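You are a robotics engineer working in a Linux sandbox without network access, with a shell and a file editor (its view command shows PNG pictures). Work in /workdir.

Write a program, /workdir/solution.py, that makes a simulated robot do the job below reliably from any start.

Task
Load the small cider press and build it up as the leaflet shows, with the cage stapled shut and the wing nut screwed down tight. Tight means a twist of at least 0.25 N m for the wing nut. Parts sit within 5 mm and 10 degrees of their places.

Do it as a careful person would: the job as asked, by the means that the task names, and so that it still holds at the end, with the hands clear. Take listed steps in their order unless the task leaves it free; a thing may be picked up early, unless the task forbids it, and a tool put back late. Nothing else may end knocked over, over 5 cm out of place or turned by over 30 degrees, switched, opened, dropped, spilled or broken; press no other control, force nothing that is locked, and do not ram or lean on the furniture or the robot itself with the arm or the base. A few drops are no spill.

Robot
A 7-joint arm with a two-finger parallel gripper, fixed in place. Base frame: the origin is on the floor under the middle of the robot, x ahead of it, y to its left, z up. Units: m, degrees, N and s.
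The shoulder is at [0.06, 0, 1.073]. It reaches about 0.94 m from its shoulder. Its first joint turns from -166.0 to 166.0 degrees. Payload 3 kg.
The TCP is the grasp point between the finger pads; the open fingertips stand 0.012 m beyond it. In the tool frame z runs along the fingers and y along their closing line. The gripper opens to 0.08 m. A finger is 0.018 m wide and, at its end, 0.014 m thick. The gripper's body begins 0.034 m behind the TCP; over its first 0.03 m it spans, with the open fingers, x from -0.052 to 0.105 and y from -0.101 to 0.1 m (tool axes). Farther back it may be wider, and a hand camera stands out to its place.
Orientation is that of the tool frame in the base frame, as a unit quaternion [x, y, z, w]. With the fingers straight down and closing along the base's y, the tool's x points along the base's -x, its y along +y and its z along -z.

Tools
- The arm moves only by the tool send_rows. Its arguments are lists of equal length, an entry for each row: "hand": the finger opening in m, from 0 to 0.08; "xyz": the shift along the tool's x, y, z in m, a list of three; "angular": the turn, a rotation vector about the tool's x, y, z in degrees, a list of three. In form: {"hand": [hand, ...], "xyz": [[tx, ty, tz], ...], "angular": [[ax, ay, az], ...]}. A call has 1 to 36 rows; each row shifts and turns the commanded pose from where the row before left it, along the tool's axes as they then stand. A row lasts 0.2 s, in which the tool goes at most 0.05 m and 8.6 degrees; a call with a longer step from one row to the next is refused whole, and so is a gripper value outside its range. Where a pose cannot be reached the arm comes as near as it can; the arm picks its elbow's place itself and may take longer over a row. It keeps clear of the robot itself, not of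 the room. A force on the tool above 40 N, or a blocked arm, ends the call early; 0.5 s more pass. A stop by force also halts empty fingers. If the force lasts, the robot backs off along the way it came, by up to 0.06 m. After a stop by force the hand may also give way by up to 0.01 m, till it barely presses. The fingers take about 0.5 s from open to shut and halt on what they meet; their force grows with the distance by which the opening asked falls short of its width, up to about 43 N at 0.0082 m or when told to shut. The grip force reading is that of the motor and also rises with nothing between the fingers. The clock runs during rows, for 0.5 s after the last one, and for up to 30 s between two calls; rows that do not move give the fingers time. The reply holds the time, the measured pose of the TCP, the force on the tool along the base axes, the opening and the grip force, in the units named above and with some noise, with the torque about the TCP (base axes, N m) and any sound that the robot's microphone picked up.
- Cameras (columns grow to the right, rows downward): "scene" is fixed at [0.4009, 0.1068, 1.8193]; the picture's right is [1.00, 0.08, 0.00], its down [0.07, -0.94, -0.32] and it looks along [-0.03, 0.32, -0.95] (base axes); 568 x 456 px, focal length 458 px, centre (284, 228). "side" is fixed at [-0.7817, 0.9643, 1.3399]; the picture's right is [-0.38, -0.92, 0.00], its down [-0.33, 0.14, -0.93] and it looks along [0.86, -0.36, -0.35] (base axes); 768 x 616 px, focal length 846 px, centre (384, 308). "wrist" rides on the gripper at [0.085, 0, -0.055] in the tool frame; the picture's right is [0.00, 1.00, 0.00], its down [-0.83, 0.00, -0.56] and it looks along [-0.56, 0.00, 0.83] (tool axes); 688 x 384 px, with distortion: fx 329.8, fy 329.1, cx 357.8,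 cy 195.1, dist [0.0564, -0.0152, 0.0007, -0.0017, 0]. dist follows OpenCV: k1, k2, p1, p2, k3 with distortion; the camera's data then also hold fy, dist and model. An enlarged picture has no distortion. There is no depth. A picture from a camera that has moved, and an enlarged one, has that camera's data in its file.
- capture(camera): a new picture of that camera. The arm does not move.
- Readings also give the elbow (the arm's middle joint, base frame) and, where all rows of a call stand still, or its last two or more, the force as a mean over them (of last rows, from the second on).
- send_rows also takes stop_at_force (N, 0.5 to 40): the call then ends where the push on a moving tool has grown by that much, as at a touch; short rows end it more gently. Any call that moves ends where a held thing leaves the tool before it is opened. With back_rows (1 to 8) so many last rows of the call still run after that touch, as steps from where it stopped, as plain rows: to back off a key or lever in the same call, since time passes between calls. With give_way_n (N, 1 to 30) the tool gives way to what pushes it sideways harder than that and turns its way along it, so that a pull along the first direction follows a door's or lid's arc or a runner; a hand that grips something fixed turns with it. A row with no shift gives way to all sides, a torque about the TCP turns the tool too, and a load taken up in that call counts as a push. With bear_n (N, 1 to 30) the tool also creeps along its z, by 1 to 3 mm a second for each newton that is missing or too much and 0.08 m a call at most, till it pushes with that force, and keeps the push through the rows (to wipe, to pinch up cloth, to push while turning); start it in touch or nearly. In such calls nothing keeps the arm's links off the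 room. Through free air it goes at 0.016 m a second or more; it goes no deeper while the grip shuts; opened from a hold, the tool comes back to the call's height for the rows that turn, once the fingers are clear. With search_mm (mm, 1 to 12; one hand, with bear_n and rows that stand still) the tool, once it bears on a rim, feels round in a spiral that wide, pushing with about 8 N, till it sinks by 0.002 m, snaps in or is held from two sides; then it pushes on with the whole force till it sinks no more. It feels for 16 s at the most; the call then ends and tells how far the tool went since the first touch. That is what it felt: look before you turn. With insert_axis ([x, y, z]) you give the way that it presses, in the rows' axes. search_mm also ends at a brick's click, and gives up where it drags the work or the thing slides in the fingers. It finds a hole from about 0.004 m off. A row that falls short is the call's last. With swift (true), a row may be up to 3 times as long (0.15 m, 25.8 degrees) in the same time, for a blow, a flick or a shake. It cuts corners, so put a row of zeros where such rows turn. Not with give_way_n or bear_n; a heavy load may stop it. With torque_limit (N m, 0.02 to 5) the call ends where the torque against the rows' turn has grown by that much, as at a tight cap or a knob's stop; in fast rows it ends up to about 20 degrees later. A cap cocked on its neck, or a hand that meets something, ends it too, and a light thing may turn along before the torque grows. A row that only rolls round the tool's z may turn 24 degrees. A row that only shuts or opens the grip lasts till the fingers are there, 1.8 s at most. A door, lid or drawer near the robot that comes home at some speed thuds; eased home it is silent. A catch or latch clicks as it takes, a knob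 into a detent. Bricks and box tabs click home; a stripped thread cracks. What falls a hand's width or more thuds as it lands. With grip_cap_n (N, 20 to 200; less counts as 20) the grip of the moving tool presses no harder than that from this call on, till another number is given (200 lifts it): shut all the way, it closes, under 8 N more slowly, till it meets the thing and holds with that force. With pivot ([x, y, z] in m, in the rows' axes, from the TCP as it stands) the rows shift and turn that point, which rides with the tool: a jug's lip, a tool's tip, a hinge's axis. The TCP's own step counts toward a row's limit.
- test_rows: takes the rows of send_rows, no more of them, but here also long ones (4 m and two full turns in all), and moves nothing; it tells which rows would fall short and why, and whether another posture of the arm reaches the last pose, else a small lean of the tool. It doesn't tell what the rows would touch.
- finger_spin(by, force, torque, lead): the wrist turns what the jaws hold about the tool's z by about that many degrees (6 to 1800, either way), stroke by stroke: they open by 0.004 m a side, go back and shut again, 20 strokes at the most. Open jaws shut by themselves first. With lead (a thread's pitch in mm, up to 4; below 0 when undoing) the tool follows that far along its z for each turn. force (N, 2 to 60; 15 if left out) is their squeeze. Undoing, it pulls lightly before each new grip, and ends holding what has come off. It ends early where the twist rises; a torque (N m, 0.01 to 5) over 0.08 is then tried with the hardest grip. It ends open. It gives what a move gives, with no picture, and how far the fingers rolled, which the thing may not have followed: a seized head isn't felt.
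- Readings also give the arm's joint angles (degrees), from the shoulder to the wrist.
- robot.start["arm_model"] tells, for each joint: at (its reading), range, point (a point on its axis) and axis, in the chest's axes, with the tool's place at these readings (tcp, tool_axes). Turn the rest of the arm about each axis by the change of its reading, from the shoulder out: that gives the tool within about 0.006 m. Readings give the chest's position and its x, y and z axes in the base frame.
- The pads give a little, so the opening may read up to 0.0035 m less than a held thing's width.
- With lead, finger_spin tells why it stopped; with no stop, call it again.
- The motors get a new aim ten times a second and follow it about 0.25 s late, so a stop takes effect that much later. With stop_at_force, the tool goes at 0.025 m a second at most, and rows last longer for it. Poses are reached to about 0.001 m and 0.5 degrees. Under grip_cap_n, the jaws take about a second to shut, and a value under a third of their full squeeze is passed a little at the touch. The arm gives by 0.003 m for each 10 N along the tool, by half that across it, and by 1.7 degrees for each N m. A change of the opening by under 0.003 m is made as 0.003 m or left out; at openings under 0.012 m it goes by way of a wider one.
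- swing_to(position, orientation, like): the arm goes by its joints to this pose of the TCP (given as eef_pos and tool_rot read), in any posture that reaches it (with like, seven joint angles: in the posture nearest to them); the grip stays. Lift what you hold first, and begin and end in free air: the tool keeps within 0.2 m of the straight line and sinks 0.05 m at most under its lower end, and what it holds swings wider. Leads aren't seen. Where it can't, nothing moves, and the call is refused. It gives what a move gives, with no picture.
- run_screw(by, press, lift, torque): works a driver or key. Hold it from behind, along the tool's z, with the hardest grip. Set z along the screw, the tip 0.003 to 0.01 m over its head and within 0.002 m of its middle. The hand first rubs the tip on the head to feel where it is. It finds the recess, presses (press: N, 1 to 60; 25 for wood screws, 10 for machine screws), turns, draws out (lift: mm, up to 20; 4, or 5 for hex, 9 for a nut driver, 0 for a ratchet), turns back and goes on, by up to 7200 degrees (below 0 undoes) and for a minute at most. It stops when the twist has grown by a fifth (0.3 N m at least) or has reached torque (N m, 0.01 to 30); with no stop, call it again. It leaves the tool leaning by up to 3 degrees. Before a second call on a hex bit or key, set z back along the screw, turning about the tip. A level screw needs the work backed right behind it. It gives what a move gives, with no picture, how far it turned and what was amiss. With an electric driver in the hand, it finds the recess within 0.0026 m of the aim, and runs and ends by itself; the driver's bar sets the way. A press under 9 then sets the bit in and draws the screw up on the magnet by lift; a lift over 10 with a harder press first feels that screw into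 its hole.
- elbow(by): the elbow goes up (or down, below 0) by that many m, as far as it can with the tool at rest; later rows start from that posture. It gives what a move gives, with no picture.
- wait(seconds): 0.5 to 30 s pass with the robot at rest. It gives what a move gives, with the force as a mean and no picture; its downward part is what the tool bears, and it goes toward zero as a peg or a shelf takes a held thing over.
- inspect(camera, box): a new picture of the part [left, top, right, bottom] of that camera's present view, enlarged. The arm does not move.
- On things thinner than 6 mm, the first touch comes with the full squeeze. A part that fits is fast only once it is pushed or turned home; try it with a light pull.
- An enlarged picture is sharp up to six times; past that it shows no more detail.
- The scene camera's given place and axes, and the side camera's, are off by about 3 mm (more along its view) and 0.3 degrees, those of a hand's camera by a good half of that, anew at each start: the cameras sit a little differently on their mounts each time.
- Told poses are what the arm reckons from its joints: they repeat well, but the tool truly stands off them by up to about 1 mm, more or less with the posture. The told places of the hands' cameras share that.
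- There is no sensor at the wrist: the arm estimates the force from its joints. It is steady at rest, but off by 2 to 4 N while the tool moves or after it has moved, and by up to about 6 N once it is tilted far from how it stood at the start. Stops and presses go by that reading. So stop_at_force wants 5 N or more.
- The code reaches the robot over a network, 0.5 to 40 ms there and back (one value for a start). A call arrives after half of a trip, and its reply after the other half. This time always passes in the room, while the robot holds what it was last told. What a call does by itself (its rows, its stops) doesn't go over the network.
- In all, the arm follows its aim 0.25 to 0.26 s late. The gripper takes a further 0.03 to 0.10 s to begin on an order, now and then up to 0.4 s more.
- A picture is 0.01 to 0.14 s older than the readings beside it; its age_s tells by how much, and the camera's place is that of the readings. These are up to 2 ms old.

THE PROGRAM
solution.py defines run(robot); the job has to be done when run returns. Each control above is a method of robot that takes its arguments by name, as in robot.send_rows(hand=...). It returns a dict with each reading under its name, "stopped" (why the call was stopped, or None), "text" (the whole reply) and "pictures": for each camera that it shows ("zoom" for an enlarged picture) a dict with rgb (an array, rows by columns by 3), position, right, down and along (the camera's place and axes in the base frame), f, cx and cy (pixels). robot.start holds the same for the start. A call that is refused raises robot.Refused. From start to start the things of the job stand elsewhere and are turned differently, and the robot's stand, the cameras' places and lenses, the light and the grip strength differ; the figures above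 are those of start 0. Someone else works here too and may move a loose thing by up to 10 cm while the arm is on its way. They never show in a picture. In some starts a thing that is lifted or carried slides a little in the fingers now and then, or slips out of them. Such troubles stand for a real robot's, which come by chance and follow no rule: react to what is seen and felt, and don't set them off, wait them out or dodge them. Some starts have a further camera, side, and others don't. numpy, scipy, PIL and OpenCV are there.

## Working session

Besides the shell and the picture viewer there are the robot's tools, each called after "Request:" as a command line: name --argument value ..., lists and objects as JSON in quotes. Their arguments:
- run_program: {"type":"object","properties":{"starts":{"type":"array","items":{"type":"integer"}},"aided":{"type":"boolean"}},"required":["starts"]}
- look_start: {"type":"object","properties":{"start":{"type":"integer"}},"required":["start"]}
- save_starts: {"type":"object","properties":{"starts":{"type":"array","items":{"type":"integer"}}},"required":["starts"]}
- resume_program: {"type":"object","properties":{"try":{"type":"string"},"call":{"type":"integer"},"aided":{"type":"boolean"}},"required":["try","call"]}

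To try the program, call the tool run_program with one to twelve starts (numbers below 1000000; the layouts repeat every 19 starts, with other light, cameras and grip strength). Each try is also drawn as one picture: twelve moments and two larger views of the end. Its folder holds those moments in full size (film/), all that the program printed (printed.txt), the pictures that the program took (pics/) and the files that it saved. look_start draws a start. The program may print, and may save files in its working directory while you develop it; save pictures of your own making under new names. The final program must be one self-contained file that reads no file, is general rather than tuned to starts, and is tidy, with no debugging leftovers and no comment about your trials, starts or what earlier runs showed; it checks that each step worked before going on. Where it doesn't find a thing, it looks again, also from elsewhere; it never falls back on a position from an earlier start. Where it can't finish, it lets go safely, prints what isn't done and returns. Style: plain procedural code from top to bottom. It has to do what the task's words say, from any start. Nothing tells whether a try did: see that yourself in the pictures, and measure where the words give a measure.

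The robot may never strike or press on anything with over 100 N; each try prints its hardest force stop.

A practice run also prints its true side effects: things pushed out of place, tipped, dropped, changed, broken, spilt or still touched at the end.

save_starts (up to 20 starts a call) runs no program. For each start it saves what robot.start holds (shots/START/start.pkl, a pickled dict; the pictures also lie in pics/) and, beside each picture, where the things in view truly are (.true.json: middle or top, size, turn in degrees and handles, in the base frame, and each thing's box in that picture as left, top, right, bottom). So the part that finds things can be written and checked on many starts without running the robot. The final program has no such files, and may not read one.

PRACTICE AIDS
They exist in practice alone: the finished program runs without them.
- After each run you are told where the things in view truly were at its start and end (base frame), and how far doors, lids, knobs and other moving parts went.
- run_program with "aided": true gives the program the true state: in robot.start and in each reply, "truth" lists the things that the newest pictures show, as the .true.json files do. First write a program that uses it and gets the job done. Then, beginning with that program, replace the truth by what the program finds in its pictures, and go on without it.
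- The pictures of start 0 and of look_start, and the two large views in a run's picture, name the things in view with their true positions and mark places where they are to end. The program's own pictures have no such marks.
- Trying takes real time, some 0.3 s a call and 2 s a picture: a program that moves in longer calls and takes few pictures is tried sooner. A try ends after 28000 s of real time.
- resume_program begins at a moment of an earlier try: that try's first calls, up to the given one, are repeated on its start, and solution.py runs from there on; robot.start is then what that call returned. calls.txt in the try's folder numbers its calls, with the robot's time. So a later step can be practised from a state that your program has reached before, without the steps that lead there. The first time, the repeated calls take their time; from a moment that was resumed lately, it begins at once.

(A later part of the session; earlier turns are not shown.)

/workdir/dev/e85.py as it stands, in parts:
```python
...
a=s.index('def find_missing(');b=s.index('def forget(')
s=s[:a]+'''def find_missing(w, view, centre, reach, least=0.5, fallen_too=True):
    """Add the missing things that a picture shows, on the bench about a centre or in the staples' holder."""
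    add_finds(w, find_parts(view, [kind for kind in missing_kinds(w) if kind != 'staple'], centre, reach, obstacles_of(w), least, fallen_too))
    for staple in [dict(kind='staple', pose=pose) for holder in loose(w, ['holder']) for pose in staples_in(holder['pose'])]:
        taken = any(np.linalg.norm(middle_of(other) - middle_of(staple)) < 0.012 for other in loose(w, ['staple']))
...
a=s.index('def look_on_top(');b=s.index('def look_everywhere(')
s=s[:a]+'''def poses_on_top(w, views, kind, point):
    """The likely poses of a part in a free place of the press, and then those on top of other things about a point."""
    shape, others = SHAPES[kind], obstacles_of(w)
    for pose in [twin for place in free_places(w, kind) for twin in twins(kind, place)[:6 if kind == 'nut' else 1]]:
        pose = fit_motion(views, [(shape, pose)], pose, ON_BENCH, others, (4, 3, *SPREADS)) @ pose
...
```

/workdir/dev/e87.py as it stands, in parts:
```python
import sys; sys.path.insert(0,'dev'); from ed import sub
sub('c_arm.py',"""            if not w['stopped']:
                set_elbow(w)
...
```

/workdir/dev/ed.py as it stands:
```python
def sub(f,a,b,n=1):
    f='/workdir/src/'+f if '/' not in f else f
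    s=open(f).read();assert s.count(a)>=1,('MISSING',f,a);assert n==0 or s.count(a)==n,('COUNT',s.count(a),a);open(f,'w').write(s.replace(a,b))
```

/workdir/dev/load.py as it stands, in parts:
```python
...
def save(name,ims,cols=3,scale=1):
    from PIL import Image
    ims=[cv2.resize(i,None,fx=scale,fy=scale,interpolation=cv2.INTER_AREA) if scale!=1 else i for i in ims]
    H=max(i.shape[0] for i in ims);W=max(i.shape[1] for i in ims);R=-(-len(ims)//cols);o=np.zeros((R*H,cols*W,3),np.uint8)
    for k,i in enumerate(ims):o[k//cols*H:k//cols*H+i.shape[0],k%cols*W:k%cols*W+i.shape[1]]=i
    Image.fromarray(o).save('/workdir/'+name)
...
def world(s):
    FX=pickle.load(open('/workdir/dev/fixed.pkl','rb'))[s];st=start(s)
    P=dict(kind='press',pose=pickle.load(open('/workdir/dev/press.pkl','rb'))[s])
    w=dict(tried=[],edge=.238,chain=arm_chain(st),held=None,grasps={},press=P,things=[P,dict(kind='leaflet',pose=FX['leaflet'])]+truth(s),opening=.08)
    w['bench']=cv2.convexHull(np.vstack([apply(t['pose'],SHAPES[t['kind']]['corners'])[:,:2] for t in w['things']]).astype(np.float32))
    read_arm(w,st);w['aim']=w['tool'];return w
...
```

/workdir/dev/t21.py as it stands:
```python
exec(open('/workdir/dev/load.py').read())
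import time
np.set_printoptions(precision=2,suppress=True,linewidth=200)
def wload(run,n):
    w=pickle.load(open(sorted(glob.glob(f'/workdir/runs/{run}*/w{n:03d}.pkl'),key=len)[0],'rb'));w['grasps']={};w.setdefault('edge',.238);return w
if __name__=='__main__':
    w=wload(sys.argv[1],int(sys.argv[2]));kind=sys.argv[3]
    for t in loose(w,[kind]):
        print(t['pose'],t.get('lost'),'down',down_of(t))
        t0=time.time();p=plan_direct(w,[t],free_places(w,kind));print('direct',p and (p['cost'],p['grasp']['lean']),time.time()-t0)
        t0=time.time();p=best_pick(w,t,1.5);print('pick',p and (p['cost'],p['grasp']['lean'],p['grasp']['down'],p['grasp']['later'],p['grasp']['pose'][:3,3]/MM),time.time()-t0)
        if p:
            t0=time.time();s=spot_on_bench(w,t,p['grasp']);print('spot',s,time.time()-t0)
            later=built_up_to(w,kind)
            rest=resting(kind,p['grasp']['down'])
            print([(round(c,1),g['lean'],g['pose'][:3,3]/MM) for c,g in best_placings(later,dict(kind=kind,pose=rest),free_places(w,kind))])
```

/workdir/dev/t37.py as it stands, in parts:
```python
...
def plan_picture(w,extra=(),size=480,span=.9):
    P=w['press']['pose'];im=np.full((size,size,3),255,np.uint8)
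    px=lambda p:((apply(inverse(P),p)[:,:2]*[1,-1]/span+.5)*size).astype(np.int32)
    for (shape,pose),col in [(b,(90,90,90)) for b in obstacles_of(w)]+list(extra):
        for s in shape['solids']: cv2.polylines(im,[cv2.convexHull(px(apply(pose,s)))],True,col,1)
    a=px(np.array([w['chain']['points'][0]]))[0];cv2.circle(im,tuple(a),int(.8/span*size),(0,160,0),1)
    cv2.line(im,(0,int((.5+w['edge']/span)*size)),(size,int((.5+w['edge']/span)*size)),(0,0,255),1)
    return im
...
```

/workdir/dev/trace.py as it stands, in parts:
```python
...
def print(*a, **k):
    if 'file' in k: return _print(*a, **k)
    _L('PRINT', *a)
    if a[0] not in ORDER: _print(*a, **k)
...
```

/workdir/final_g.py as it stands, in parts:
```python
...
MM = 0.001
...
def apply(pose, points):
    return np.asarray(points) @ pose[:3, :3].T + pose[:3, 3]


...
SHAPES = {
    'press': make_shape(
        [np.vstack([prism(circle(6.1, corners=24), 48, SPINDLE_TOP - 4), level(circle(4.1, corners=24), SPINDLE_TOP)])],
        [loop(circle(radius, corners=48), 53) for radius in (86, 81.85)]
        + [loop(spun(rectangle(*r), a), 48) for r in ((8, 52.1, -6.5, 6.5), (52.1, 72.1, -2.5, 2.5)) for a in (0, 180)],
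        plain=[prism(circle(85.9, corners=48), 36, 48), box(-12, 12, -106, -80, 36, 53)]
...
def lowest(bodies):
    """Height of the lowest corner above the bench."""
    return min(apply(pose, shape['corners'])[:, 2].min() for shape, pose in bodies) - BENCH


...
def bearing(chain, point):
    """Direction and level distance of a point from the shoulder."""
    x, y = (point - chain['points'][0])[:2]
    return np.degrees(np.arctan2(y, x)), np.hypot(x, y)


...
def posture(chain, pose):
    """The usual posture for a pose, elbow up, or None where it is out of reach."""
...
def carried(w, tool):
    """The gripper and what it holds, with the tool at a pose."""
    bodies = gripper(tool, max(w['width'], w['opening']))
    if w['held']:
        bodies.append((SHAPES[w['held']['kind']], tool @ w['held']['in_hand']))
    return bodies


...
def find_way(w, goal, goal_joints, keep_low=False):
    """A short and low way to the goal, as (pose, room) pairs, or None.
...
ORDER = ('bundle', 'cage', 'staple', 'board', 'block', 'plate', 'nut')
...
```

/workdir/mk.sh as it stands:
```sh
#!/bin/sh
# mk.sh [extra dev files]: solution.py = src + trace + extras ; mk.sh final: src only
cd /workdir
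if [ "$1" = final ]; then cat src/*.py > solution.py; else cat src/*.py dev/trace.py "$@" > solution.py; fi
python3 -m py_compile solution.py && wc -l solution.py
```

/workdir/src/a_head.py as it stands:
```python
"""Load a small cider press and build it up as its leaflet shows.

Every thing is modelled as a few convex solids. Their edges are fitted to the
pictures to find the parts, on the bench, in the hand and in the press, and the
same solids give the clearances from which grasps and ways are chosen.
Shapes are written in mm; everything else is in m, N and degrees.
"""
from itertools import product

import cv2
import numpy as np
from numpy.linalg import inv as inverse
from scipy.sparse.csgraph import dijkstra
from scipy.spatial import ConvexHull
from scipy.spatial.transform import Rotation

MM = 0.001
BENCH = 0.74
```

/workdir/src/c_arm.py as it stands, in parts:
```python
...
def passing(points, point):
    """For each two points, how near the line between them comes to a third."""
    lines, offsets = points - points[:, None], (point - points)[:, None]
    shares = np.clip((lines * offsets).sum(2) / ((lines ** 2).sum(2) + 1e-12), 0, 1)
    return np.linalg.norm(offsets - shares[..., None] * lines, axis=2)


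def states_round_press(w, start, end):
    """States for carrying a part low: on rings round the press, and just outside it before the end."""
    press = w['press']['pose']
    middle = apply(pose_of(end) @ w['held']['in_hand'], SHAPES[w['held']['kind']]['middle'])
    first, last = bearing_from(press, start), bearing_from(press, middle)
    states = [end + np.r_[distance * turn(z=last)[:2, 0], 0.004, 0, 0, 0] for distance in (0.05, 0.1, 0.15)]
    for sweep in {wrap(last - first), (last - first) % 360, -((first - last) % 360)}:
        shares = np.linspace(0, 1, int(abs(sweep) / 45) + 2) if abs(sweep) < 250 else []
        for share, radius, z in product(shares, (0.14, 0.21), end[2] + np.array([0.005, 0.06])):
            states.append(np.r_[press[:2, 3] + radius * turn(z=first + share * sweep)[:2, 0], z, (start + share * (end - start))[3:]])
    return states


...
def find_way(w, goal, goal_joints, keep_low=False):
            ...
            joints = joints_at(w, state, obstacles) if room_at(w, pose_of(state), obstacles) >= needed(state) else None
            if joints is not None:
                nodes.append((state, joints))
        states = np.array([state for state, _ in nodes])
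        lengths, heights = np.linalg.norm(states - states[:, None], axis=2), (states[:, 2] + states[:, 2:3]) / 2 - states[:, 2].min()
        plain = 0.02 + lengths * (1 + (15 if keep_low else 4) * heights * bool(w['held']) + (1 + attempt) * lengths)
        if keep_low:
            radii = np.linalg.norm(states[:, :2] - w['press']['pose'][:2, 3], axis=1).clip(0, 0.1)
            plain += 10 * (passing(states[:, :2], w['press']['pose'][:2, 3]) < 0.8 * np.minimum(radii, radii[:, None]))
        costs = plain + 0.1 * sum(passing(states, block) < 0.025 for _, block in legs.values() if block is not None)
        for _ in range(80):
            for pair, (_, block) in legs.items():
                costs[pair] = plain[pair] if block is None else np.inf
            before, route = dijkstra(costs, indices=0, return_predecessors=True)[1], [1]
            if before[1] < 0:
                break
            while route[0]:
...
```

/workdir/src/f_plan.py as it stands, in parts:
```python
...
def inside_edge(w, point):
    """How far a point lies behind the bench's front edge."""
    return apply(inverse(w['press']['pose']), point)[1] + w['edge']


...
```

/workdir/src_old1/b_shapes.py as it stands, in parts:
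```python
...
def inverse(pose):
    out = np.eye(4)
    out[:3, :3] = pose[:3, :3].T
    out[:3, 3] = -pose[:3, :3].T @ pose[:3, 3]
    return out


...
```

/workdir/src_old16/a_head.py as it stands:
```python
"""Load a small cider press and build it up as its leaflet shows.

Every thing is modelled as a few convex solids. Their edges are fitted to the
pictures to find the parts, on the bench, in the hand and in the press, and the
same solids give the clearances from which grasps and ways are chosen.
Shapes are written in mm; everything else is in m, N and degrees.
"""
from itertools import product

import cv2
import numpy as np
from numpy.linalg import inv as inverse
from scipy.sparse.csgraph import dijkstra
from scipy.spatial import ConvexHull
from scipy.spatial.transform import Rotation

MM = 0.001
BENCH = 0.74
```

```bash
cd /workdir && cat dev/t96.py && cat dev/t99.py && export OMP_NUM_THREADS=1 OPENBLAS_NUM_THREADS=1 && python3 dev/t99.py | tail -70 | cut -c1-170
```

```text
exec(open('/workdir/dev/t37.py').read().split("if __name__=='__main__':\n  ims")[0])
import os
from multiprocessing import Pool
exec(os.environ.get('PATCH',''))
R=pickle.load(open('/workdir/dev/carries.pkl','rb'))
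def one(s):
    out=[]
    for w,g in R[s]:
        t0=time.time();j=posture(w['chain'],g);way=find_way(w,g,j,True) or find_way(w,g,j);dt=time.time()-t0
        if way is None: print(s,'none',w['held']['kind']);continue
        P=[w['aim']]+[p for p,_ in way];h=np.array([lowest(carried(w,p)[3:]) for p in P])/MM
        L=np.array([max(d/np.clip(2.2*r,.008,.028),a/8) for (d,a),(_,r) in zip(map(apart,P,P[1:]),way)])
        M=np.array([apply(p@w['held']['in_hand'],SHAPES[w['held']['kind']]['middle']) for p in P])
        r=np.array([bearing(w['chain'],m)[1] for m in M]);Q=apply(inverse(w['press']['pose']),M);mid=lambda a:(a[1:]+a[:-1])/2
        back=(mid(Q[:,1])>.06)&(mid(r)>.72)&(np.abs(mid(Q[:,0]))<.16)
        out.append((w['held']['kind'],L.sum(),L[back].sum(),L[mid(np.hypot(*Q[:,:2].T))<.09].sum(),(mid(h)*L).sum()/L.sum(),dt,Q))
    return out
if __name__=='__main__':
    O=Pool(2).map(one,range(19),1);ims=[]
    print('kind rows back over meanh time')
    for k in ORDER: print(k,np.mean([o[1:6] for s in O for o in s if o[0]==k],0).round(1))
    print('all',np.mean([o[1:6] for s in O for o in s],0).round(2),'max time',max(o[5] for s in O for o in s))
    col=dict(bundle=(200,160,0),cage=(140,60,0),staple=(255,0,0),board=(0,150,0),block=(0,0,255),plate=(200,0,200),nut=(0,0,0))
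    for s in range(15):
        im=plan_picture(world(s),size=300,span=.8)
        for o in O[s]: cv2.polylines(im,[((o[6][:,:2]*[1,-1]/.8+.5)*300).astype(np.int32)],False,col[o[0]],1,cv2.LINE_AA)
        ims.append(im)
    save('a.png',ims,5)
exec(open('/workdir/dev/load.py').read())
import re,os
rows=[]
for f in sorted(glob.glob('/workdir/runs/*/log.txt')):
    L=open(f).read().split('\n'); d=os.path.dirname(f)
    for i,l in enumerate(L):
        lab='LAB drop' in l
        if lab or ('left the tool' in l and not any('LAB drop' in x for x in L[max(0,i-4):i])):
            pk=[x for x in L[:i] if '== pick' in x]
            if not pk: continue
            kind=pk[-1].split('== pick ')[1].split()[0]
            nxt=next((j for j in range(i,min(len(L),i+25)) if '== look round' in L[j]),None)
            if nxt is None: continue
            n=int(L[nxt][1:].split()[0]); fn='%s/w%03d.pkl'%(d,n)
            if not os.path.exists(fn): continue
            try: w=pickle.load(open(fn,'rb'))
            except Exception: continue
            t=[t for t in w['things'] if t.get('lost') and t['kind']==kind and 'in_hand' in t]
            if not t: continue
            t=t[0]; z=re.search(r' z (\S+) ',next((x for x in L[i:i+3] if '  . ' in x and ' z ' in x),' z nan '))[1]
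            tool=w['tool'].copy(); 
            if z!='nan': tool[2,3]=BENCH+float(z)*MM
            h=lowest([(SHAPES[kind],tool@t['in_hand'])]); m=apply(tool@t['in_hand'],SHAPES[kind]['middle'])
            end=next((j for j in range(nxt+1,len(L)) if '== ' in L[j]),len(L))
            fd=[re.search(r"\('%s', \[([^\]]*)\]"%kind,x) for x in L[nxt:end] if 'found' in x]; fd=[x for x in fd if x]
            p=np.array(eval(fd[-1][1])) if fd else None
            rows.append((lab,kind,h/MM,np.linalg.norm((m-w['press']['pose'][:3,3])[:2])/MM,np.nan if p is None else np.linalg.norm((p-m)[:2])/MM,np.nan if p is None else (p[2]-BENCH)/MM,d[-13:]))
for lab in (False,):
    for r in sorted([r for r in rows if r[0]==lab],key=lambda r:r[2]): print('%-7s h %4.0f  from press %4.0f  scatter %4.0f z %3.0f %s'%r[1:])
a=np.array([r[2:5] for r in rows if r[0]]); a=a[np.isfinite(a[:,2])]
print('lab',[(lo,int(m.sum()),np.percentile(a[m,2],[50,90]).round()) for lo in (0,50,100,150) if (m:=(a[:,0]>=lo)&(a[:,0]<lo+50)).any()])
staple  h   38  from press  393  scatter    2 z  27 ns/081_start2
staple  h   38  from press  240  scatter    1 z  28 s/051_start64
plate   h   40  from press  368  scatter   47 z  11 s/051_start68
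plate   h   42  from press  302  scatter   43 z  11 /078_start124
cage    h   46  from press  243  scatter   31 z  31 ns/071_start7
plate   h   48  from press  269  scatter   44 z  11 ns/076_start9
board   h   55  from press  215  scatter   42 z  18 ns/070_start1
staple  h   57  from press  315  scatter   65 z   5 ns/081_start6
bundle  h   59  from press  359  scatter   53 z  31 ns/022_start1
cage    h   64  from press  204  scatter   59 z  31 s/050_start58
cage    h   68  from press  209  scatter   81 z  31 ns/081_start7
nut     h   68  from press  148  scatter   34 z  13 ns/071_start9
plate   h   68  from press  283  scatter   34 z  11 ns/081_start2
bundle  h   70  from press   39  scatter    2 z  75 ns/072_start2
block   h   70  from press  243  scatter   44 z  10 ns/081_start7
block   h   70  from press  212  scatter   38 z  10 /093_start158
cage    h   71  from press   94  scatter   29 z  46 ns/081_start2
staple  h   71  from press  304  scatter  nan z nan s/027_start29
cage    h   72  from press  186  scatter   78 z  31 /093_start154
cage    h   72  from press  150  scatter   98 z  31 s/050_start62
cage    h   73  from press  185  scatter   38 z  46 s/044_start55
bundle  h   76  from press  316  scatter   24 z  23 ns/077_start2
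block   h   76  from press  285  scatter   66 z  10 s/027_start19
board   h   76  from press  165  scatter   77 z  20 ns/070_start1
bundle  h   77  from press  452  scatter   20 z  23 s/052_start78
staple  h   80  from press  237  scatter   66 z   5 s/044_start53
board   h   82  from press  227  scatter   60 z  18 ns/070_start1
cage    h   85  from press  167  scatter   59 z  31 ns/077_start2
board   h   87  from press  220  scatter  133 z  13 /078_start128
plate   h   90  from press  247  scatter   24 z  11 s/035_start55
cage    h   93  from press  234  scatter  107 z  31 /078_start130
bundle  h  100  from press  162  scatter   16 z  23 ns/070_start5
cage    h  101  from press  208  scatter   80 z  31 s/076_start15
board   h  102  from press  207  scatter   61 z  18 ns/070_start1
cage    h  105  from press  150  scatter   98 z  31 s/032_start24
nut     h  113  from press  158  scatter   24 z  15 ns/071_start9
plate   h  114  from press  229  scatter   25 z  11 /093_start154
bundle  h  117  from press  252  scatter  186 z  23 s/035_start53
cage    h  117  from press  165  scatter   38 z  31 ns/075_start1
cage    h  123  from press  193  scatter   48 z  31 ns/077_start8
staple  h  124  from press  135  scatter   67 z   5 ns/077_start2
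nut     h  124  from press  152  scatter   25 z  13 ns/071_start9
block   h  129  from press  172  scatter   31 z  10 s/035_start49
staple  h  135  from press  133  scatter   74 z   5 s/049_start19
staple  h  137  from press   76  scatter   42 z   5 ns/075_start1
staple  h  140  from press  107  scatter   91 z   5 s/044_start53
staple  h  141  from press  115  scatter   84 z   5 s/056_start89
staple  h  142  from press  173  scatter   41 z  22 s/077_start15
bundle  h  142  from press  260  scatter   32 z  31 s/076_start15
staple  h  144  from press  129  scatter   35 z   5 s/052_start80
cage    h  146  from press  138  scatter   41 z  31 ns/075_start1
plate   h  147  from press  192  scatter   20 z  11 ns/077_start2
plate   h  151  from press  204  scatter  124 z  11 ns/081_start6
board   h  152  from press  201  scatter   54 z  13 s/050_start58
nut     h  155  from press  157  scatter   66 z  13 /093_start158
block   h  167  from press   61  scatter   84 z  10 ns/081_start1
block   h  171  from press  225  scatter   30 z  10 /093_start154
block   h  172  from press   71  scatter  126 z  10 ns/072_start8
block   h  176  from press  159  scatter   63 z   9 ns/072_start3
block   h  187  from press  129  scatter   37 z  10 s/028_start29
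nut     h  192  from press  157  scatter   72 z  13 s/050_start58
nut     h  194  from press  150  scatter   43 z  13 ns/076_start7
nut     h  199  from press  147  scatter   31 z  15 ns/076_start3
plate   h  201  from press  149  scatter   19 z  11 s/052_start83
nut     h  214  from press  135  scatter   28 z  15 s/035_start39
nut     h  215  from press   97  scatter   41 z  15 ns/023_start8
nut     h  215  from press   50  scatter  128 z  13 ns/071_start9
plate   h  227  from press   91  scatter  193 z  11 s/035_start55
block   h  239  from press   73  scatter   34 z  10 ns/022_start1
lab [(0, 27, array([21., 42.])), (50, 72, array([23., 77.])), (100, 50, array([28., 86.])), (150, 46, array([ 31., 154.]))]
```

```bash
cd /workdir && grep -n "^def " src/h_handle.py src/i_run.py src/f_plan.py | cut -c1-150
```

```text
src/h_handle.py:11:def rise(w, height):
src/h_handle.py:17:def holding(w):
src/h_handle.py:28:def reach_for(w, pick):
src/h_handle.py:52:def roll_block(block):
src/h_handle.py:59:def pick_up(w, pick):
src/h_handle.py:85:def adapted(w, kind, goal):
src/h_handle.py:103:def lower(w, goal_now, way, at_press):
src/h_handle.py:144:def let_go(w, rolls=False):
src/h_handle.py:161:def put_at_edge(w, tool):
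src/h_handle.py:177:def put_on_bench(w, spot):
src/h_handle.py:191:def slide_out(w, thing, slides):
src/h_handle.py:211:def present_grasp(w):
src/h_handle.py:219:def set_down(w, origin=None):
src/h_handle.py:236:def put_in_press(w):
src/h_handle.py:266:def see_nut(w, nut):
src/h_handle.py:280:def grip_nut(w, nut):
src/h_handle.py:290:def tighten(w, idle):
src/h_handle.py:299:def screw_down(w, nut):
src/i_run.py:5:def shift_part(w, pick, spot=None):
src/i_run.py:15:def move_aside(w, thing, most=np.inf):
src/i_run.py:29:def free_part(w, thing):
src/i_run.py:37:def next_step(w, kind):
src/i_run.py:63:def fill_places(w, kind):
src/i_run.py:74:def build(w):
src/i_run.py:84:def new_world(robot):
src/i_run.py:93:def stand_clear(w):
src/i_run.py:102:def run(robot):
src/f_plan.py:61:def places_of(w, kind):
src/f_plan.py:66:def free_places(w, kind):
src/f_plan.py:72:def loose(w, kinds=ORDER):
src/f_plan.py:76:def in_press(w, thing):
src/f_plan.py:80:def on_bench(w, thing):
src/f_plan.py:84:def inside_edge(w, point):
src/f_plan.py:89:def twins(kind, pose):
src/f_plan.py:94:def upright_grasps(kind):
src/f_plan.py:104:def bench_room(tool, opening):
src/f_plan.py:109:def comes_to_rest(kind, downs):
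src/f_plan.py:118:def better_attitudes(kind, down):
src/f_plan.py:139:def roll_opening(kind, width):
src/f_plan.py:143:def best_release(kind, pose, width, attitudes):
src/f_plan.py:167:def spare_openings(tool, width, part):
src/f_plan.py:177:def fallen_grasps(kind, down):
src/f_plan.py:196:def grasps_of(w, thing):
src/f_plan.py:206:def column_room(bodies, obstacles, least, most):
src/f_plan.py:215:def tightness(w, tool, opening, obstacles, least=0.0006):
src/f_plan.py:240:def way_out(w, thing, pose, tool, width):
src/f_plan.py:263:def bearing_from(pose, point):
src/f_plan.py:267:def gripped(thing, grasp, skew):
src/f_plan.py:274:def tool_for(pick):
src/f_plan.py:279:def off_part(tool, thing, grasp, height):
src/f_plan.py:285:def cost_of_skew(skew):
src/f_plan.py:289:def tried_in_vain(w, tool):
src/f_plan.py:294:def pick_option(w, thing, grasp, skew=(0, 0)):
src/f_plan.py:315:def release_opening(width):
src/f_plan.py:319:def set_down_pose(w, kind, place):
src/f_plan.py:329:def cost_of_placing(w, thing, grasp, goal):
src/f_plan.py:338:def best_goal(w, thing, grasp, places, start):
src/f_plan.py:351:def plan_direct(w, things, places, skews=((0, 0),)):
src/f_plan.py:367:def best_pick(w, thing, enough=0.0):
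src/f_plan.py:378:def best_placings(w, thing, places):
src/f_plan.py:391:def built_up_to(w, kind):
src/f_plan.py:398:def hangs_over(tool):
src/f_plan.py:403:def spot_at_edge(w, thing, grasp):
src/f_plan.py:416:def spot_on_bench(w, thing, grasp, shunned=()):
src/f_plan.py:449:def behind_part(thing, tool, along, hooked):
src/f_plan.py:459:def upon_part(thing, tool, along, share):
src/f_plan.py:472:def open_ends(w, thing, along):
src/f_plan.py:488:def plan_slide(w, thing, slides):
```

```bash
cd /workdir && cmp solution.py final_g.py && echo same && sed -n 1,265p src/h_handle.py
```

```text
same


# ---------------------------------------------------------------- picking up and setting down

GRIP = dict(bundle=25)
FITS_TO = dict(cage='cage', staple='cage', board='cage', block='board')
NUDGES = [(0, 0, 0), (0, 0, 0), (0, 1.5, 0), (0, -1.5, 0), (1.8, 0, 0), (-1.8, 0, 0)]
DOWN_WITHIN = dict(bundle=2, cage=1.5, staple=3.3, board=2, block=2.5, plate=3.3, nut=3.3)  # mm above its place, at the first try


def rise(w, height):
    """Go straight up, with care while the fingers are still beside something."""
    top = raised(w['aim'], height)
    return move(w, [raised(w['aim'], min(height, 0.025))], 0.006, stop_at_force=15) and (height <= 0.025 or move(w, [top], 0.02))


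def holding(w):
    """Whether the fingers still hold their part. If they don't, it is taken as lost below them."""
    thing = w['held']
    if thing and (w['width'] < 0.4 * thing['grasp']['width'] or 'left the tool' in str(w['stopped'])):
        pose = w['tool'] @ thing['in_hand']
        thing.update(pose=shift(*pose[:2, 3], BENCH) @ turn(z=yaw_of(pose)), lost=True)
        w.update(held=None, dropped=True)
        set_fingers(w, 0.03)
    return w['held'] is not None


def reach_for(w, pick):
    """Bring the open fingers round a part, looking twice on the way. Returns False if it has moved or something is in the way."""
    thing, grasp, planned = pick['thing'], pick['grasp'], tool_for(pick)
    if not travel(w, off_part(planned, thing, grasp, 0.07)):
        grasp['cost'] += 2
        return False
    set_fingers(w, pick['opening'])
    for height in (0.028, 0):
        free, seen = w['force'][2], find_near(w, wrist_view(w), thing)
        distance, angle = apart(planned, tool_for(pick))
        if not seen or distance > 0.007 or angle > 7:
            grasp['cost'] += 2 if fallen(thing) and not seen else 0.4
            return False
        if not move(w, [off_part(tool_for(pick), thing, grasp, h) for h in (max(height, 0.022), height)], 0.005, stop_at_force=12):
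            grasp['cost'] += 2
            thing['lost'] = w['dropped']
            return False
    settle(w)
    push = w['force'][2] - free
    if push > 4:  # the fingertips bear on something, and would scrape over it as they close
        send(w, [raised(w['aim'], (0.5 + 0.2 * push) * MM)])
    return True


def roll_block(block):
    """Take a block to lie a quarter turn further round: its 18 and 20 mm sides look alike, but the fingers tell them apart."""
    centre, foot = shift(*SHAPES['block']['middle']), lowest([body(block)])
    block['pose'] = block['pose'] @ centre @ turn(y=-90 if down_of(block)[0] > 0.5 else 90) @ inverse(centre)
    block['pose'] = raised(block['pose'], foot - lowest([body(block)]))


def pick_up(w, pick):
    """Grip a part and lift it. Returns False, with empty fingers, if that fails."""
    thing, grasp = pick['thing'], pick['grasp']
    if reach_for(w, pick):
        set_fingers(w, 0, grip_cap_n=GRIP.get(thing['kind'], 200))
        unsure = thing['kind'] == 'block' and (w['dropped'] or fallen(thing))
        if unsure and (w['width'] > 0.0184) != (grasp['width'] > 0.019) and w['width'] > 0.015:
            roll_block(thing)
        elif abs(w['width'] - grasp['width']) < 0.005:
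            thing.update(in_hand=inverse(w['tool']) @ gripped(thing, grasp, pick['skew']), grasp=grasp, placed=False, views=[])
            thing['in_hand'][1, 3] = inverse(grasp['pose'])[1, 3]
            w['held'] = thing
            way = [shift(*pick['aside'] * share) @ raised(w['aim'], 0.003) for share in (0, 1)]
            move(w, way + [raised(way[-1], 0.03)], 0.006)
            if holding(w):
                see_hold(w, wrist_view(w))
            return holding(w)
        else:
            grasp['cost'] += 1
            thing['lost'] = True
            w['tried'].append(w['tool'])
        set_fingers(w, pick['opening'])
    rise(w, max(0.005, tool_for(pick)[2, 3] + 0.07 - w['aim'][2, 3]))
    return False


def adapted(w, kind, goal):
    """A part's goal in the press, made to suit the parts that it fits to as they were seen. A staple has some play in its eyes."""
    poses = [inverse(goal) @ thing['pose'] for thing in w['things'] if thing['kind'] == FITS_TO.get(kind) and thing.get('placed')]
    if kind in ('staple', 'block'):
        x, y = (EYE_X, EYE_Y) if kind == 'staple' else (PLACES['block'][0], 25)
        ends = [min(apply(pose, np.array([[-x, y, 0], [x, y, 0]]) * MM), key=lambda p: abs(p[0])) for pose in poses]
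        low, high = sorted(ends, key=lambda p: p[1])
        middle, (across, along, _) = (low + high) / 2, high - low
        angle = -np.degrees(np.arctan2(across, along))
        if kind == 'staple':
            return goal @ shift(*middle[:2]) @ turn(z=angle - np.clip(angle / 2, -3, 3))
        return goal @ shift(middle[0]) @ turn(z=angle)
    if kind == 'board':
        cage = min(poses, key=lambda pose: abs(yaw_of(pose)))
        return goal @ shift(0.7 * cage[0, 3], 0.5 * cage[1, 3] + 0.5 * MM)
    return set_down_pose(w, kind, goal) @ shift(0.6 * poses[0][0, 3] if poses else 0)


def lower(w, goal_now, way, at_press):
    """Carry the held part along a way in, to the pose that goal_now gives, till it bears.

    Where it bears too soon, it is lifted, looked at and tried again a little
    to one side. Returns whether it got all the way down.
    """
    thing = w['held']

    def tool_at(offset, nudge=(0, 0, 0)):
        goal = goal_now()
        return shift(*turn(z=yaw_of(goal))[:3, :3] @ np.add(offset, nudge) * MM) @ goal @ inverse(thing['in_hand'])

    for attempt, nudge in enumerate(NUDGES):
        for _ in range(3):
            if not (travel(w, tool_at(way[0])) and holding(w)):
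                return False
            view = wrist_view(w)
            if not see_hold(w, view) and at_press:
                return False
            if at_press:
                see_press(w, view, FITS_TO.get(thing['kind']))
            distance, angle = apart(w['aim'], tool_at(way[0]))
            if distance < 0.006 and angle < 6:
                break
        top = tool_at(way[0])
        if clearance([(HAND, tool_at((0, 0, 0)))], obstacles_of(w)) < 0.001:
            return False
        if move(w, [tool_at(offset, nudge) for offset in way], 0.004, stop_at_force=10):
            settle(w)
            move(w, [tool_at((*way[-1][:2], -3), nudge)], 0.0025, stop_at_force=8)
        if not holding(w):
            return False
        above = (w['tool'] - tool_at((0, 0, 0)))[2, 3]
        if above < (DOWN_WITHIN[thing['kind']] + 0.3 * attempt + (0 if at_press else 12 if thing['grasp']['pinch'] else 3)) * MM:
            if at_press and thing['kind'] == 'cage':
                move(w, [tool_at((0, 0, max(above, 0) / MM + 0.4))], 0.001, stop_at_force=8)
            return True
        move(w, [raised(w['aim'], 0.004), top], 0.005, stop_at_force=15)
    return False


def let_go(w, rolls=False):
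    """Open the fingers and take the hand up, first drawing it back if the part is to roll over or lies above the fingers."""
    thing = w['held']
    thing['pose'], w['held'] = w['tool'] @ thing['in_hand'], None
    opening = roll_opening(thing['kind'], w['width']) if rolls else release_opening(w['width'])
    if rolls and bench_room(w['aim'], opening) < 0.001:
        send(w, [raised(w['aim'], 0.002 - bench_room(w['aim'], opening))])
    set_fingers(w, opening)
    if rolls:
        move(w, [w['aim'] @ shift(z=-DRAW_BACK)], 0.004, stop_at_force=12)
    elif thing['grasp']['pinch']:
        ways = [w['aim'] @ shift(z=-back) for back in (0, 0.01, 0.02, 0.03, 0.045)]
        clear = [tool for tool in ways if column_room(gripper(tool, w['opening'] + 0.002), [body(thing)], 0.001, 0.001) >= 0.001]
        move(w, (clear + ways[-1:])[:1], 0.005, stop_at_force=12)
    rise(w, 0.07)


def put_at_edge(w, tool):
    """Stand the held bundle on the bench's edge. The lower finger feels for that edge, starting from a pose just beyond it."""
    thing = w['held']
    if not (travel(w, raised(tool, 0.09)) and holding(w)):
        return
    if move(w, [raised(tool, 0.005)], 0.006, stop_at_force=10) and not move(w, [w['aim'] @ shift(z=0.025)], 0.003, stop_at_force=7):
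        free = w['aim'] @ shift(z=-0.001)
        move(w, [free, raised(free, -0.006)], 0.002, stop_at_force=6)
        if holding(w):
            thing.update(pose=w['tool'] @ thing['in_hand'], lost=True)
            w['held'] = None
            set_fingers(w, 0.075)
    move(w, [w['aim'] @ shift(z=-0.005 if holding(w) else -0.035)], 0.005, stop_at_force=12)
    rise(w, 0.09)


def put_on_bench(w, spot):
    """Set the held part down at a pose outside the press. Returns whether the hand is empty."""
    thing = w['held']
    if hangs_over(spot @ inverse(thing['in_hand'])):
        put_at_edge(w, spot @ inverse(thing['in_hand']))
    elif lower(w, lambda: spot, WAYS_IN['staple'] if thing['kind'] == 'staple' else [(0, 0, 22), (0, 0, 6)], False):
        rolls = thing['grasp']['pinch'] and comes_to_rest(thing['kind'], -spot[2:3, :3])[0] @ -spot[2, :3] < 0.99
        let_go(w, rolls)
        thing.update(pose=spot, lost=rolls or (thing['kind'] == 'cage' and thing['grasp']['pinch']))
        if not thing['lost']:
            find_near(w, wrist_view(w), thing)
    return not holding(w)


def slide_out(w, thing, slides):
    """Push or draw a part that cannot be gripped where it lies into the open. Returns whether there is a way to."""
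    slide = plan_slide(w, thing, slides) if on_bench(w, thing) else None
    if slide is None or not travel(w, raised(slide[0], 0.09)):
        return False
    first, way, drawn = slide
    w['tried'].append(first)
    set_fingers(w, 0)
    ready = move(w, [raised(first, 0.004 * drawn)], 0.006, stop_at_force=10)
    if ready and (not drawn or not move(w, [raised(first, -0.007)], 0.002, stop_at_force=6)):
        first = raised(w['aim'], -0.002 * drawn)
        move(w, [first, shift(*way) @ first], 0.005, stop_at_force=12)
        if not drawn:
            move(w, [shift(*-0.004 * unit(way)) @ w['aim']], 0.004)
    rise(w, 0.09)
    set_fingers(w, 0.03)
    thing['lost'] = w['dropped'] = True
    return True


def present_grasp(w):
    """The grasp by which the part is seen to be held. It is let go higher up if the hand would now meet the bench first."""
    grasp = dict(w['held']['grasp'], pose=inverse(w['held']['in_hand']))
    tool = raised(grasp['release'], BENCH) @ grasp['pose']
    lack = 0 if hangs_over(tool) else max(0, 0.0002 - bench_room(tool, grasp['width'] + 0.006))
    return dict(grasp, release=raised(grasp['release'], lack))


def set_down(w, origin=None):
    """Empty the hand: at a free spot on the bench, or else where the part came from, or else on whatever is below it."""
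    thing, failed = w['held'], []
    for _ in range(3 if origin is None or thing['kind'] != 'staple' or on_bench(w, thing) else 0):
        spot = spot_on_bench(w, thing, present_grasp(w), failed)
        if spot is None:
            break
        if put_on_bench(w, spot):
            return
        failed.append(spot)
    if origin is None or not put_on_bench(w, origin):
        move(w, [raised(w['aim'], BENCH - w['aim'][2, 3])], 0.005, stop_at_force=8)
        if holding(w):
            let_go(w)
            thing['lost'] = w['dropped'] = True


def put_in_press(w):
    """Put the held part into a free place and see that it sits there. Returns whether the hand is empty."""
    thing, kind, grasp = w['held'], w['held']['kind'], w['held']['grasp']
    distance, angle = apart(grasp['pose'], inverse(thing['in_hand']))
    held_by = grasp if distance < 0.003 and angle < 4.5 else present_grasp(w)
    goal = best_goal(w, thing, held_by, free_places(w, kind), state_of(w['chain'], w['aim'], w['joints']))[1]
    if goal is None:
        return False
    place = inverse(w['press']['pose']) @ goal
    if not lower(w, lambda: adapted(w, kind, w['press']['pose'] @ place), WAYS_IN[kind], True):
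        grasp['cost'] += 1
        return not holding(w)
    let_go(w)
    thing.update(pose=adapted(w, kind, w['press']['pose'] @ place), placed=kind != 'nut')
    if kind == 'nut':
        return True
    view = wrist_view(w)
    see_press(w, view)
    thing['lost'] = not shows(w, view, thing, 0.18)
    thing['placed'] = not thing['lost'] and sits_at(thing, w['press']['pose'] @ place)
    return True


# ---------------------------------------------------------------- the wing nut

PITCH, NUT_SEAT = 1.75 * MM, (FLOOR + 135) * MM
TWIST = 0.6  # as the arm reads it; well over what is asked, since the reading is rough
LEAD = 30  # the fingers take the hub this far round towards the wings, which they push once the hub slips
```

```bash
cd /workdir && sed -n 80,88p src/f_plan.py && grep -n "EDGE\|^BENCH" src/*.py | cut -c1-190 && export OMP_NUM_THREADS=1 OPENBLAS_NUM_THREADS=1 && python3 dev/t96.py
```

```text
def on_bench(w, thing):
    return not in_press(w, thing) and (thing['kind'] != 'staple' or fallen(thing) or bool(thing.get('fell')))


def inside_edge(w, point):
    """How far a point lies behind the bench's front edge."""
    return apply(inverse(w['press']['pose']), point)[1] + w['edge']


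src/a_head.py:18:BENCH = 0.74
kind rows back over meanh time
bundle [20.7  1.1  8.  88.4  0.4]
cage [23.6  1.4  8.9 99.4  1.5]
staple [ 18.4   0.6   0.6 103.1   0.3]
board [ 20.4   1.2   5.8 141.1   0.5]
block [ 20.4   0.4   7.3 144.    0.4]
plate [ 18.8   0.    4.7 144.    0.3]
nut [ 15.2   0.8   4.6 145.1   0.3]
all [ 20.08   0.86   5.89 120.09   0.59] max time 7.8040454387664795
```

View /workdir/a.png

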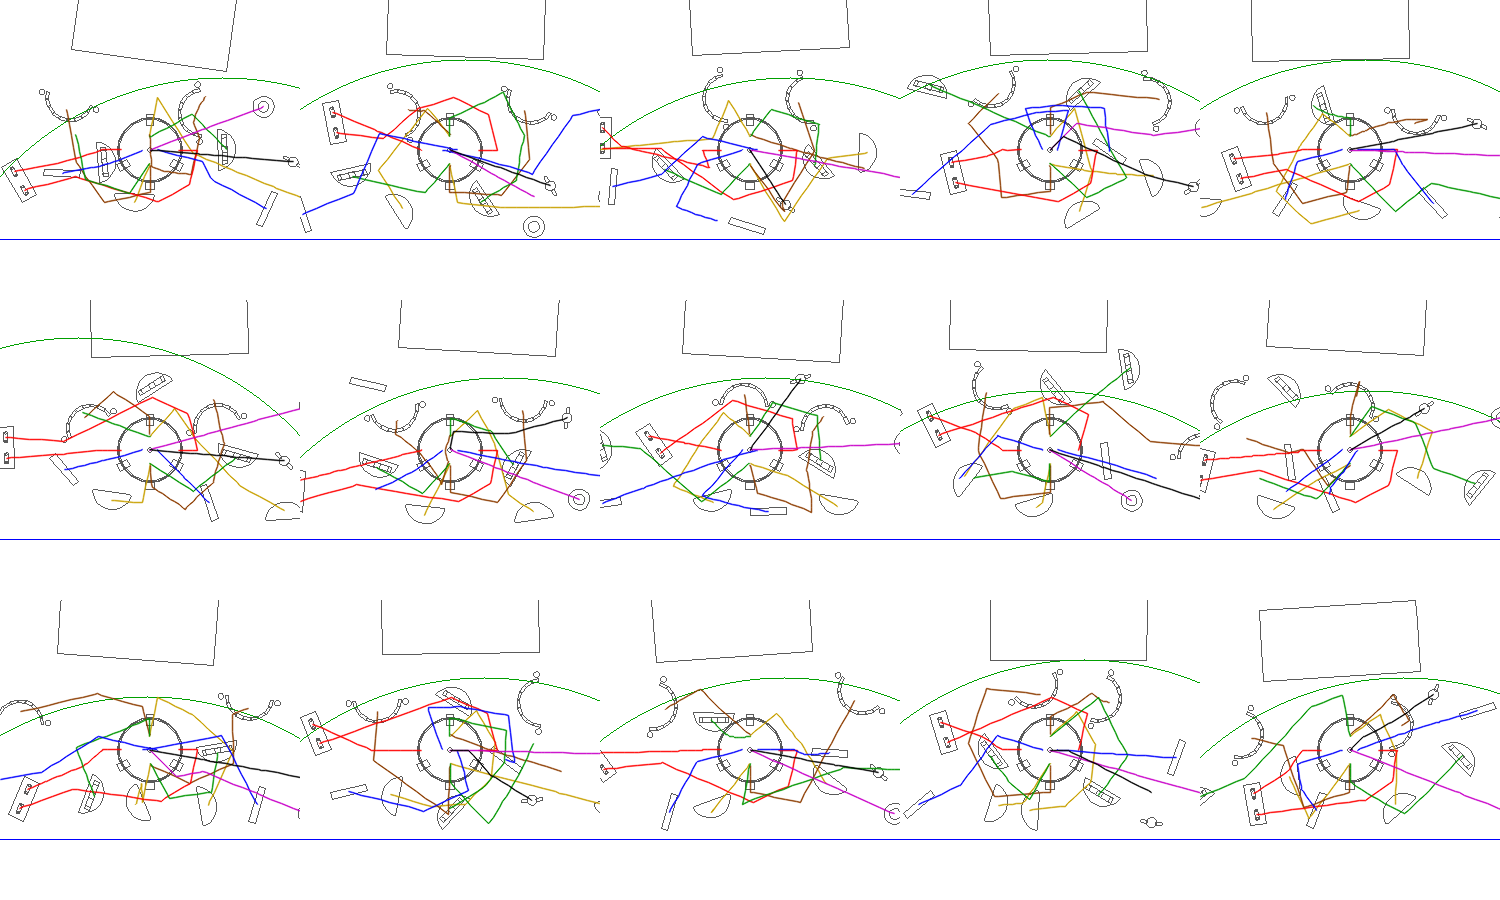

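```bash
cd /workdir && grep -n "inside_edge\|'edge'" src/*.py | cut -c1-200; sed -n 315,366p src/f_plan.py
```

```text
src/f_plan.py:84:def inside_edge(w, point):
src/f_plan.py:86:    return apply(inverse(w['press']['pose']), point)[1] + w['edge']
src/f_plan.py:249:    elif inside_edge(w, middle) < 0.045:
src/f_plan.py:407:        tool = w['press']['pose'] @ shift(x, -w['edge'] - 0.022, SHAPES['bundle']['middle'][2]) @ turn(x=-90) @ turn(z=roll)
src/f_plan.py:480:        if y + w['edge'] < shape['radius'] + 0.02 or np.hypot(x, y) < nearest or clearance(part, obstacles, 0.004) < least:
src/g_look.py:166:    w['things'] += [thing for thing in things if inside_edge(w, middle_of(thing)) > -0.015]
def release_opening(width):
    return max(width + 0.004, 0.013)


def set_down_pose(w, kind, place):
    """Where a part is let go: a little off the tray's rib. The second bundle leaves room for a finger beside the first."""
    offset = dict(bundle=0.8, cage=0.7, board=0.5).get(kind, 0) * MM
    for first in w['things']:
        if kind == first['kind'] == 'bundle' and first.get('placed'):
            ends = apply(inverse(place) @ first['pose'], [[-0.025, 0, 0], [0.025, 0, 0]])
            offset = np.clip(0.0032 + ends[:, 1].max(), 0.001, 0.005)
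    return place @ shift(y=offset)


def cost_of_placing(w, thing, grasp, goal):
    """How tight it is to put a part at a goal in the press by a grasp. The fingers may just touch its neighbours as they open."""
    kind, obstacles, opening = thing['kind'], obstacles_of(w, [thing]), release_opening(grasp['width'])
    pose = set_down_pose(w, kind, goal)
    cost = tightness(w, pose @ grasp['pose'], opening, obstacles, -0.001)
    aside = pose @ shift(y=WAYS_IN[kind][0][1] * MM, z=min(WAYS_IN[kind][0][2], 25) * MM)
    return max(cost, tightness(w, aside @ grasp['pose'], grasp['width'], obstacles)) if np.isfinite(cost) else cost


def best_goal(w, thing, grasp, places, start):
    """The cheapest (cost, goal) at which a part, coming from the tool pose start, can be put into one of the places."""
    kind, best = thing['kind'], (np.inf, None)
    for goal in (twin for place in places for twin in twins(kind, place)):
        cost = cost_of_placing(w, thing, grasp, goal)
        if cost < best[0]:
            tool = set_down_pose(w, kind, goal) @ grasp['pose']
            turning = abs(state_of(w['chain'], tool, posture(w['chain'], tool))[3] - start[3]) / PER_DEGREE
            cost += turning / 600 + turning ** 2 * abs(grasp['lean']) / 1.5e6
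            best = min(best, (cost, goal), key=lambda b: b[0])
    return best


def plan_direct(w, things, places, skews=((0, 0),)):
    """The best way to take one of some parts straight to one of the places, or None."""
    best, choices = None, [(skew, grasp, thing) for thing in things for skew in skews[:1 if fallen(thing) else None]
                           for grasp in grasps_of(w, thing) if tilt_of(grasp['pose']) > 105]
    for skew, grasp, thing in sorted(choices, key=lambda c: cost_of_skew(c[0]) + c[1]['cost']):
        if best and grasp['cost'] + cost_of_skew(skew) + 0.3 >= best['cost']:
            break
        pick = pick_option(w, thing, grasp, skew)
        if pick and (best is None or pick['cost'] < best['cost']):
            tool = tool_for(pick)
            pick['cost'] += best_goal(w, thing, grasp, places, state_of(w['chain'], tool, posture(w['chain'], tool)))[0]
            if pick['cost'] < (best['cost'] if best else np.inf):
                best = pick
    return best
```

```bash
cd /workdir && cat > dev/t100.py <<'EOF'
exec(open('/workdir/dev/t37.py').read().split("if __name__=='__main__':\n  ims")[0])
import os
from multiprocessing import Pool
from scipy.stats import norm
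exec(os.environ.get('PATCH',''))
R=pickle.load(open('/workdir/dev/carries.pkl','rb'))
A=np.cos(np.radians(np.arange(2.5,90,5)))
def off(d,h):
    med=np.interp(h,[30,70,150],[22,45,55])
    return .5*np.mean(norm.sf(np.log(np.maximum(d,1)[:,None]/A/med[:,None])/.7),1)
def one(s):
    out=[]
    for w,g in R[s]:
        w.setdefault('edge',.238)
        t0=time.time();j=posture(w['chain'],g);way=find_way(w,g,j,True) or find_way(w,g,j);dt=time.time()-t0
        if way is None: print(s,'none',w['held']['kind']);continue
        P=[w['aim']]+[p for p,_ in way];h=np.array([lowest(carried(w,p)[3:]) for p in P])/MM
        L=np.array([max(d/np.clip(2.2*r,.008,.028),a/8) for (d,a),(_,r) in zip(map(apart,P,P[1:]),way)])
        M=np.array([apply(p@w['held']['in_hand'],SHAPES[w['held']['kind']]['middle']) for p in P])
        r=np.array([bearing(w['chain'],m)[1] for m in M]);Q=apply(inverse(w['press']['pose']),M);mid=lambda a:(a[1:]+a[:-1])/2
        back=(mid(Q[:,1])>.06)&(mid(r)>.72)&(np.abs(mid(Q[:,0]))<.16)
        risk=(mid(off((Q[:,1]+.238)/MM,h))*L).sum()
        out.append((w['held']['kind'],L.sum(),L[back].sum(),L[mid(np.hypot(*Q[:,:2].T))<.09].sum(),(mid(h)*L).sum()/L.sum(),dt,100*risk/L.sum(),risk,Q))
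    return out
if __name__=='__main__':
    O=Pool(2).map(one,range(19),1);ims=[]
    print('kind rows back over meanh time off% offrows')
    for k in ORDER: print(k,np.mean([o[1:8] for s in O for o in s if o[0]==k],0).round(1))
    print('all',np.mean([o[1:8] for s in O for o in s],0).round(2),'max time',max(o[5] for s in O for o in s))
    col=dict(bundle=(200,160,0),cage=(140,60,0),staple=(255,0,0),board=(0,150,0),block=(0,0,255),plate=(200,0,200),nut=(0,0,0))
    for s in range(15):
        im=plan_picture(world(s),size=300,span=.8)
        for o in O[s]: cv2.polylines(im,[((o[8][:,:2]*[1,-1]/.8+.5)*300).astype(np.int32)],False,col[o[0]],1,cv2.LINE_AA)
        ims.append(im)
    save('a.png',ims,5)
EOF
export OMP_NUM_THREADS=1 OPENBLAS_NUM_THREADS=1; python3 dev/t100.py; grep -n "edge=\|edge'\]" src/*.py | cut -c1-170; head -12 dev/load.py
```

```text
kind rows back over meanh time off% offrows
bundle [20.7  1.1  8.  88.4  0.4  0.9  0.2]
cage [23.6  1.4  8.9 99.4  1.6  0.6  0.2]
staple [ 18.4   0.6   0.6 103.1   0.3   0.6   0.1]
board [ 20.4   1.2   5.8 141.1   0.5   1.    0.2]
block [ 20.4   0.4   7.3 144.    0.5   0.8   0.2]
plate [ 18.8   0.    4.7 144.    0.3   0.5   0.1]
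nut [ 15.2   0.8   4.6 145.1   0.3   0.4   0.1]
all [ 20.08   0.86   5.89 120.09   0.6    0.73   0.15] max time 7.383721590042114
src/f_plan.py:86:    return apply(inverse(w['press']['pose']), point)[1] + w['edge']
src/f_plan.py:407:        tool = w['press']['pose'] @ shift(x, -w['edge'] - 0.022, SHAPES['bundle']['middle'][2]) @ turn(x=-90) @ turn(z=roll)
src/f_plan.py:480:        if y + w['edge'] < shape['radius'] + 0.02 or np.hypot(x, y) < nearest or clearance(part, obstacles, 0.004) < least:
src/g_look.py:73:    w.update(press=dict(kind='press', pose=press), edge=find_edge(view, press))
import glob,sys,pickle,json
for _f in sorted(glob.glob('/workdir/src/*.py')): exec(compile(open(_f).read(),_f,'exec'))
NAMES={'pulp bundle':('bundle',31),'cage half':('cage',34.4),'cage staple':('staple',0),'half-moon board':('board',31),'press block':('block',0),'pressure plate':('plate',0),'wing nut':('nut',0),'staple block':('holder',0)}
def from_truth(t):
    k,o=NAMES[t['name']]
    return dict(kind=k,pose=shift(t['centre'][0],t['centre'][1],t['foot_top_z'][0]+(0.021 if k=='staple' else 0))@turn(z=t['yaw'])@shift(y=-o*MM))
def truth(s):
    T={}
    for c in ['scene','wrist','side']:
        for t in json.load(open(f'/workdir/shots/{s}/pics/000_{c}.true.json'))['things']:T[(t['name'],tuple(t['centre']))]=t
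    L=[from_truth(t) for t in T.values() if t['name']!='staple block']
    st=[t for t in L if t['kind']=='staple'];h=between(st[0]['pose'],st[1]['pose'],.5);h[2,3]=.74
```

```bash
cd /workdir && diff -r src src_old16 && echo "src = old16" && python3 - <<'EOF'
import sys; sys.path.insert(0,'dev')
from ed import sub
sub('c_arm.py',"""        for share, radius, z in product(shares, (0.14, 0.21), end[2] + np.array([0.005, 0.06])):
""","""        for share, radius, z in product(shares, RINGS, [end[2] + 0.005, end[2] + 0.06] + LOWS(start, end)):
""")
sub('c_arm.py',"""            plain += 10 * (passing(""","""            brink = np.exp(-inside_edge(w, states[:, :3].T) / BR) * (states[:, 2] - states[:, 2].min() + H0)
            plain += KE * lengths * (brink + brink[:, None])
            plain += 10 * (passing(""")
sub('f_plan.py',"return apply(inverse(w['press']['pose']), point)[1] + w['edge']","return apply(inverse(w['press']['pose']), point.T).T[1] + w['edge']")
EOF
grep -n "def apply" -A3 src/a_head.py
export OMP_NUM_THREADS=1 OPENBLAS_NUM_THREADS=1
for P in "RINGS=(.14,.21);LOWS=lambda s,e:[];BR=.05;H0=.02;KE=150" "RINGS=(.14,.21);LOWS=lambda s,e:[s[2]+.005];BR=.05;H0=.02;KE=150" "RINGS=(.115,.15,.21);LOWS=lambda s,e:[s[2]+.005];BR=.05;H0=.02;KE=300"; do echo "$P"; PATCH="$P" python3 dev/t100.py | tail -8; done
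```

```text
src = old16
RINGS=(.14,.21);LOWS=lambda s,e:[];BR=.05;H0=.02;KE=150
bundle [20.8  1.4  8.4 91.6  0.6  0.6  0.1]
cage [ 22.6   1.3  10.1 108.3   2.2   0.4   0.1]
staple [ 19.2   3.1   0.5 105.    0.4   0.2   0. ]
board [ 20.5   1.5   6.6 143.1   0.6   0.6   0.1]
block [ 21.6   1.3   7.8 143.3   0.6   0.5   0.1]
plate [ 19.4   0.1   4.6 143.2   0.4   0.4   0.1]
nut [ 15.4   0.8   4.7 143.9   0.4   0.3   0.1]
all [ 20.34   1.51   6.33 122.48   0.78   0.44   0.09] max time 10.399375438690186
RINGS=(.14,.21);LOWS=lambda s,e:[s[2]+.005];BR=.05;H0=.02;KE=150
bundle [21.1  1.4  8.5 90.4  0.6  0.5  0.1]
cage [ 23.2   1.4  10.6 112.4   2.5   0.4   0.1]
staple [20.2  3.4  0.6 99.3  0.6  0.2  0. ]
board [ 21.1   1.7   6.5 135.1   0.7   0.5   0.1]
block [ 22.1   1.8   7.5 134.8   0.7   0.4   0.1]
plate [ 19.6   0.3   4.7 138.4   0.6   0.3   0.1]
nut [ 16.    1.1   4.5 139.9   0.5   0.3   0. ]
all [ 20.91   1.73   6.38 118.51   0.93   0.4    0.08] max time 9.45612120628357
RINGS=(.115,.15,.21);LOWS=lambda s,e:[s[2]+.005];BR=.05;H0=.02;KE=300
bundle [19.8  0.8  7.7 87.5  0.7  0.5  0.1]
cage [ 23.4   1.5  11.9 126.1   3.1   0.3   0.1]
staple [ 19.6   3.    2.1 102.2   0.6   0.2   0. ]
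board [ 21.    2.1   6.4 133.    0.8   0.4   0.1]
block [ 21.3   1.7   6.5 133.7   0.8   0.4   0.1]
plate [ 21.    1.8   4.7 131.1   0.7   0.2   0. ]
nut [ 16.4   1.2   4.5 137.3   0.7   0.2   0. ]
all [ 20.62   1.77   6.52 119.44   1.1    0.36   0.07] max time 9.843508958816528
```

```bash
cd /workdir && cp src_old16/*.py src/ && ./mk.sh final; cmp solution.py final_g.py && echo same
```

```text
2348 solution.py
same
```

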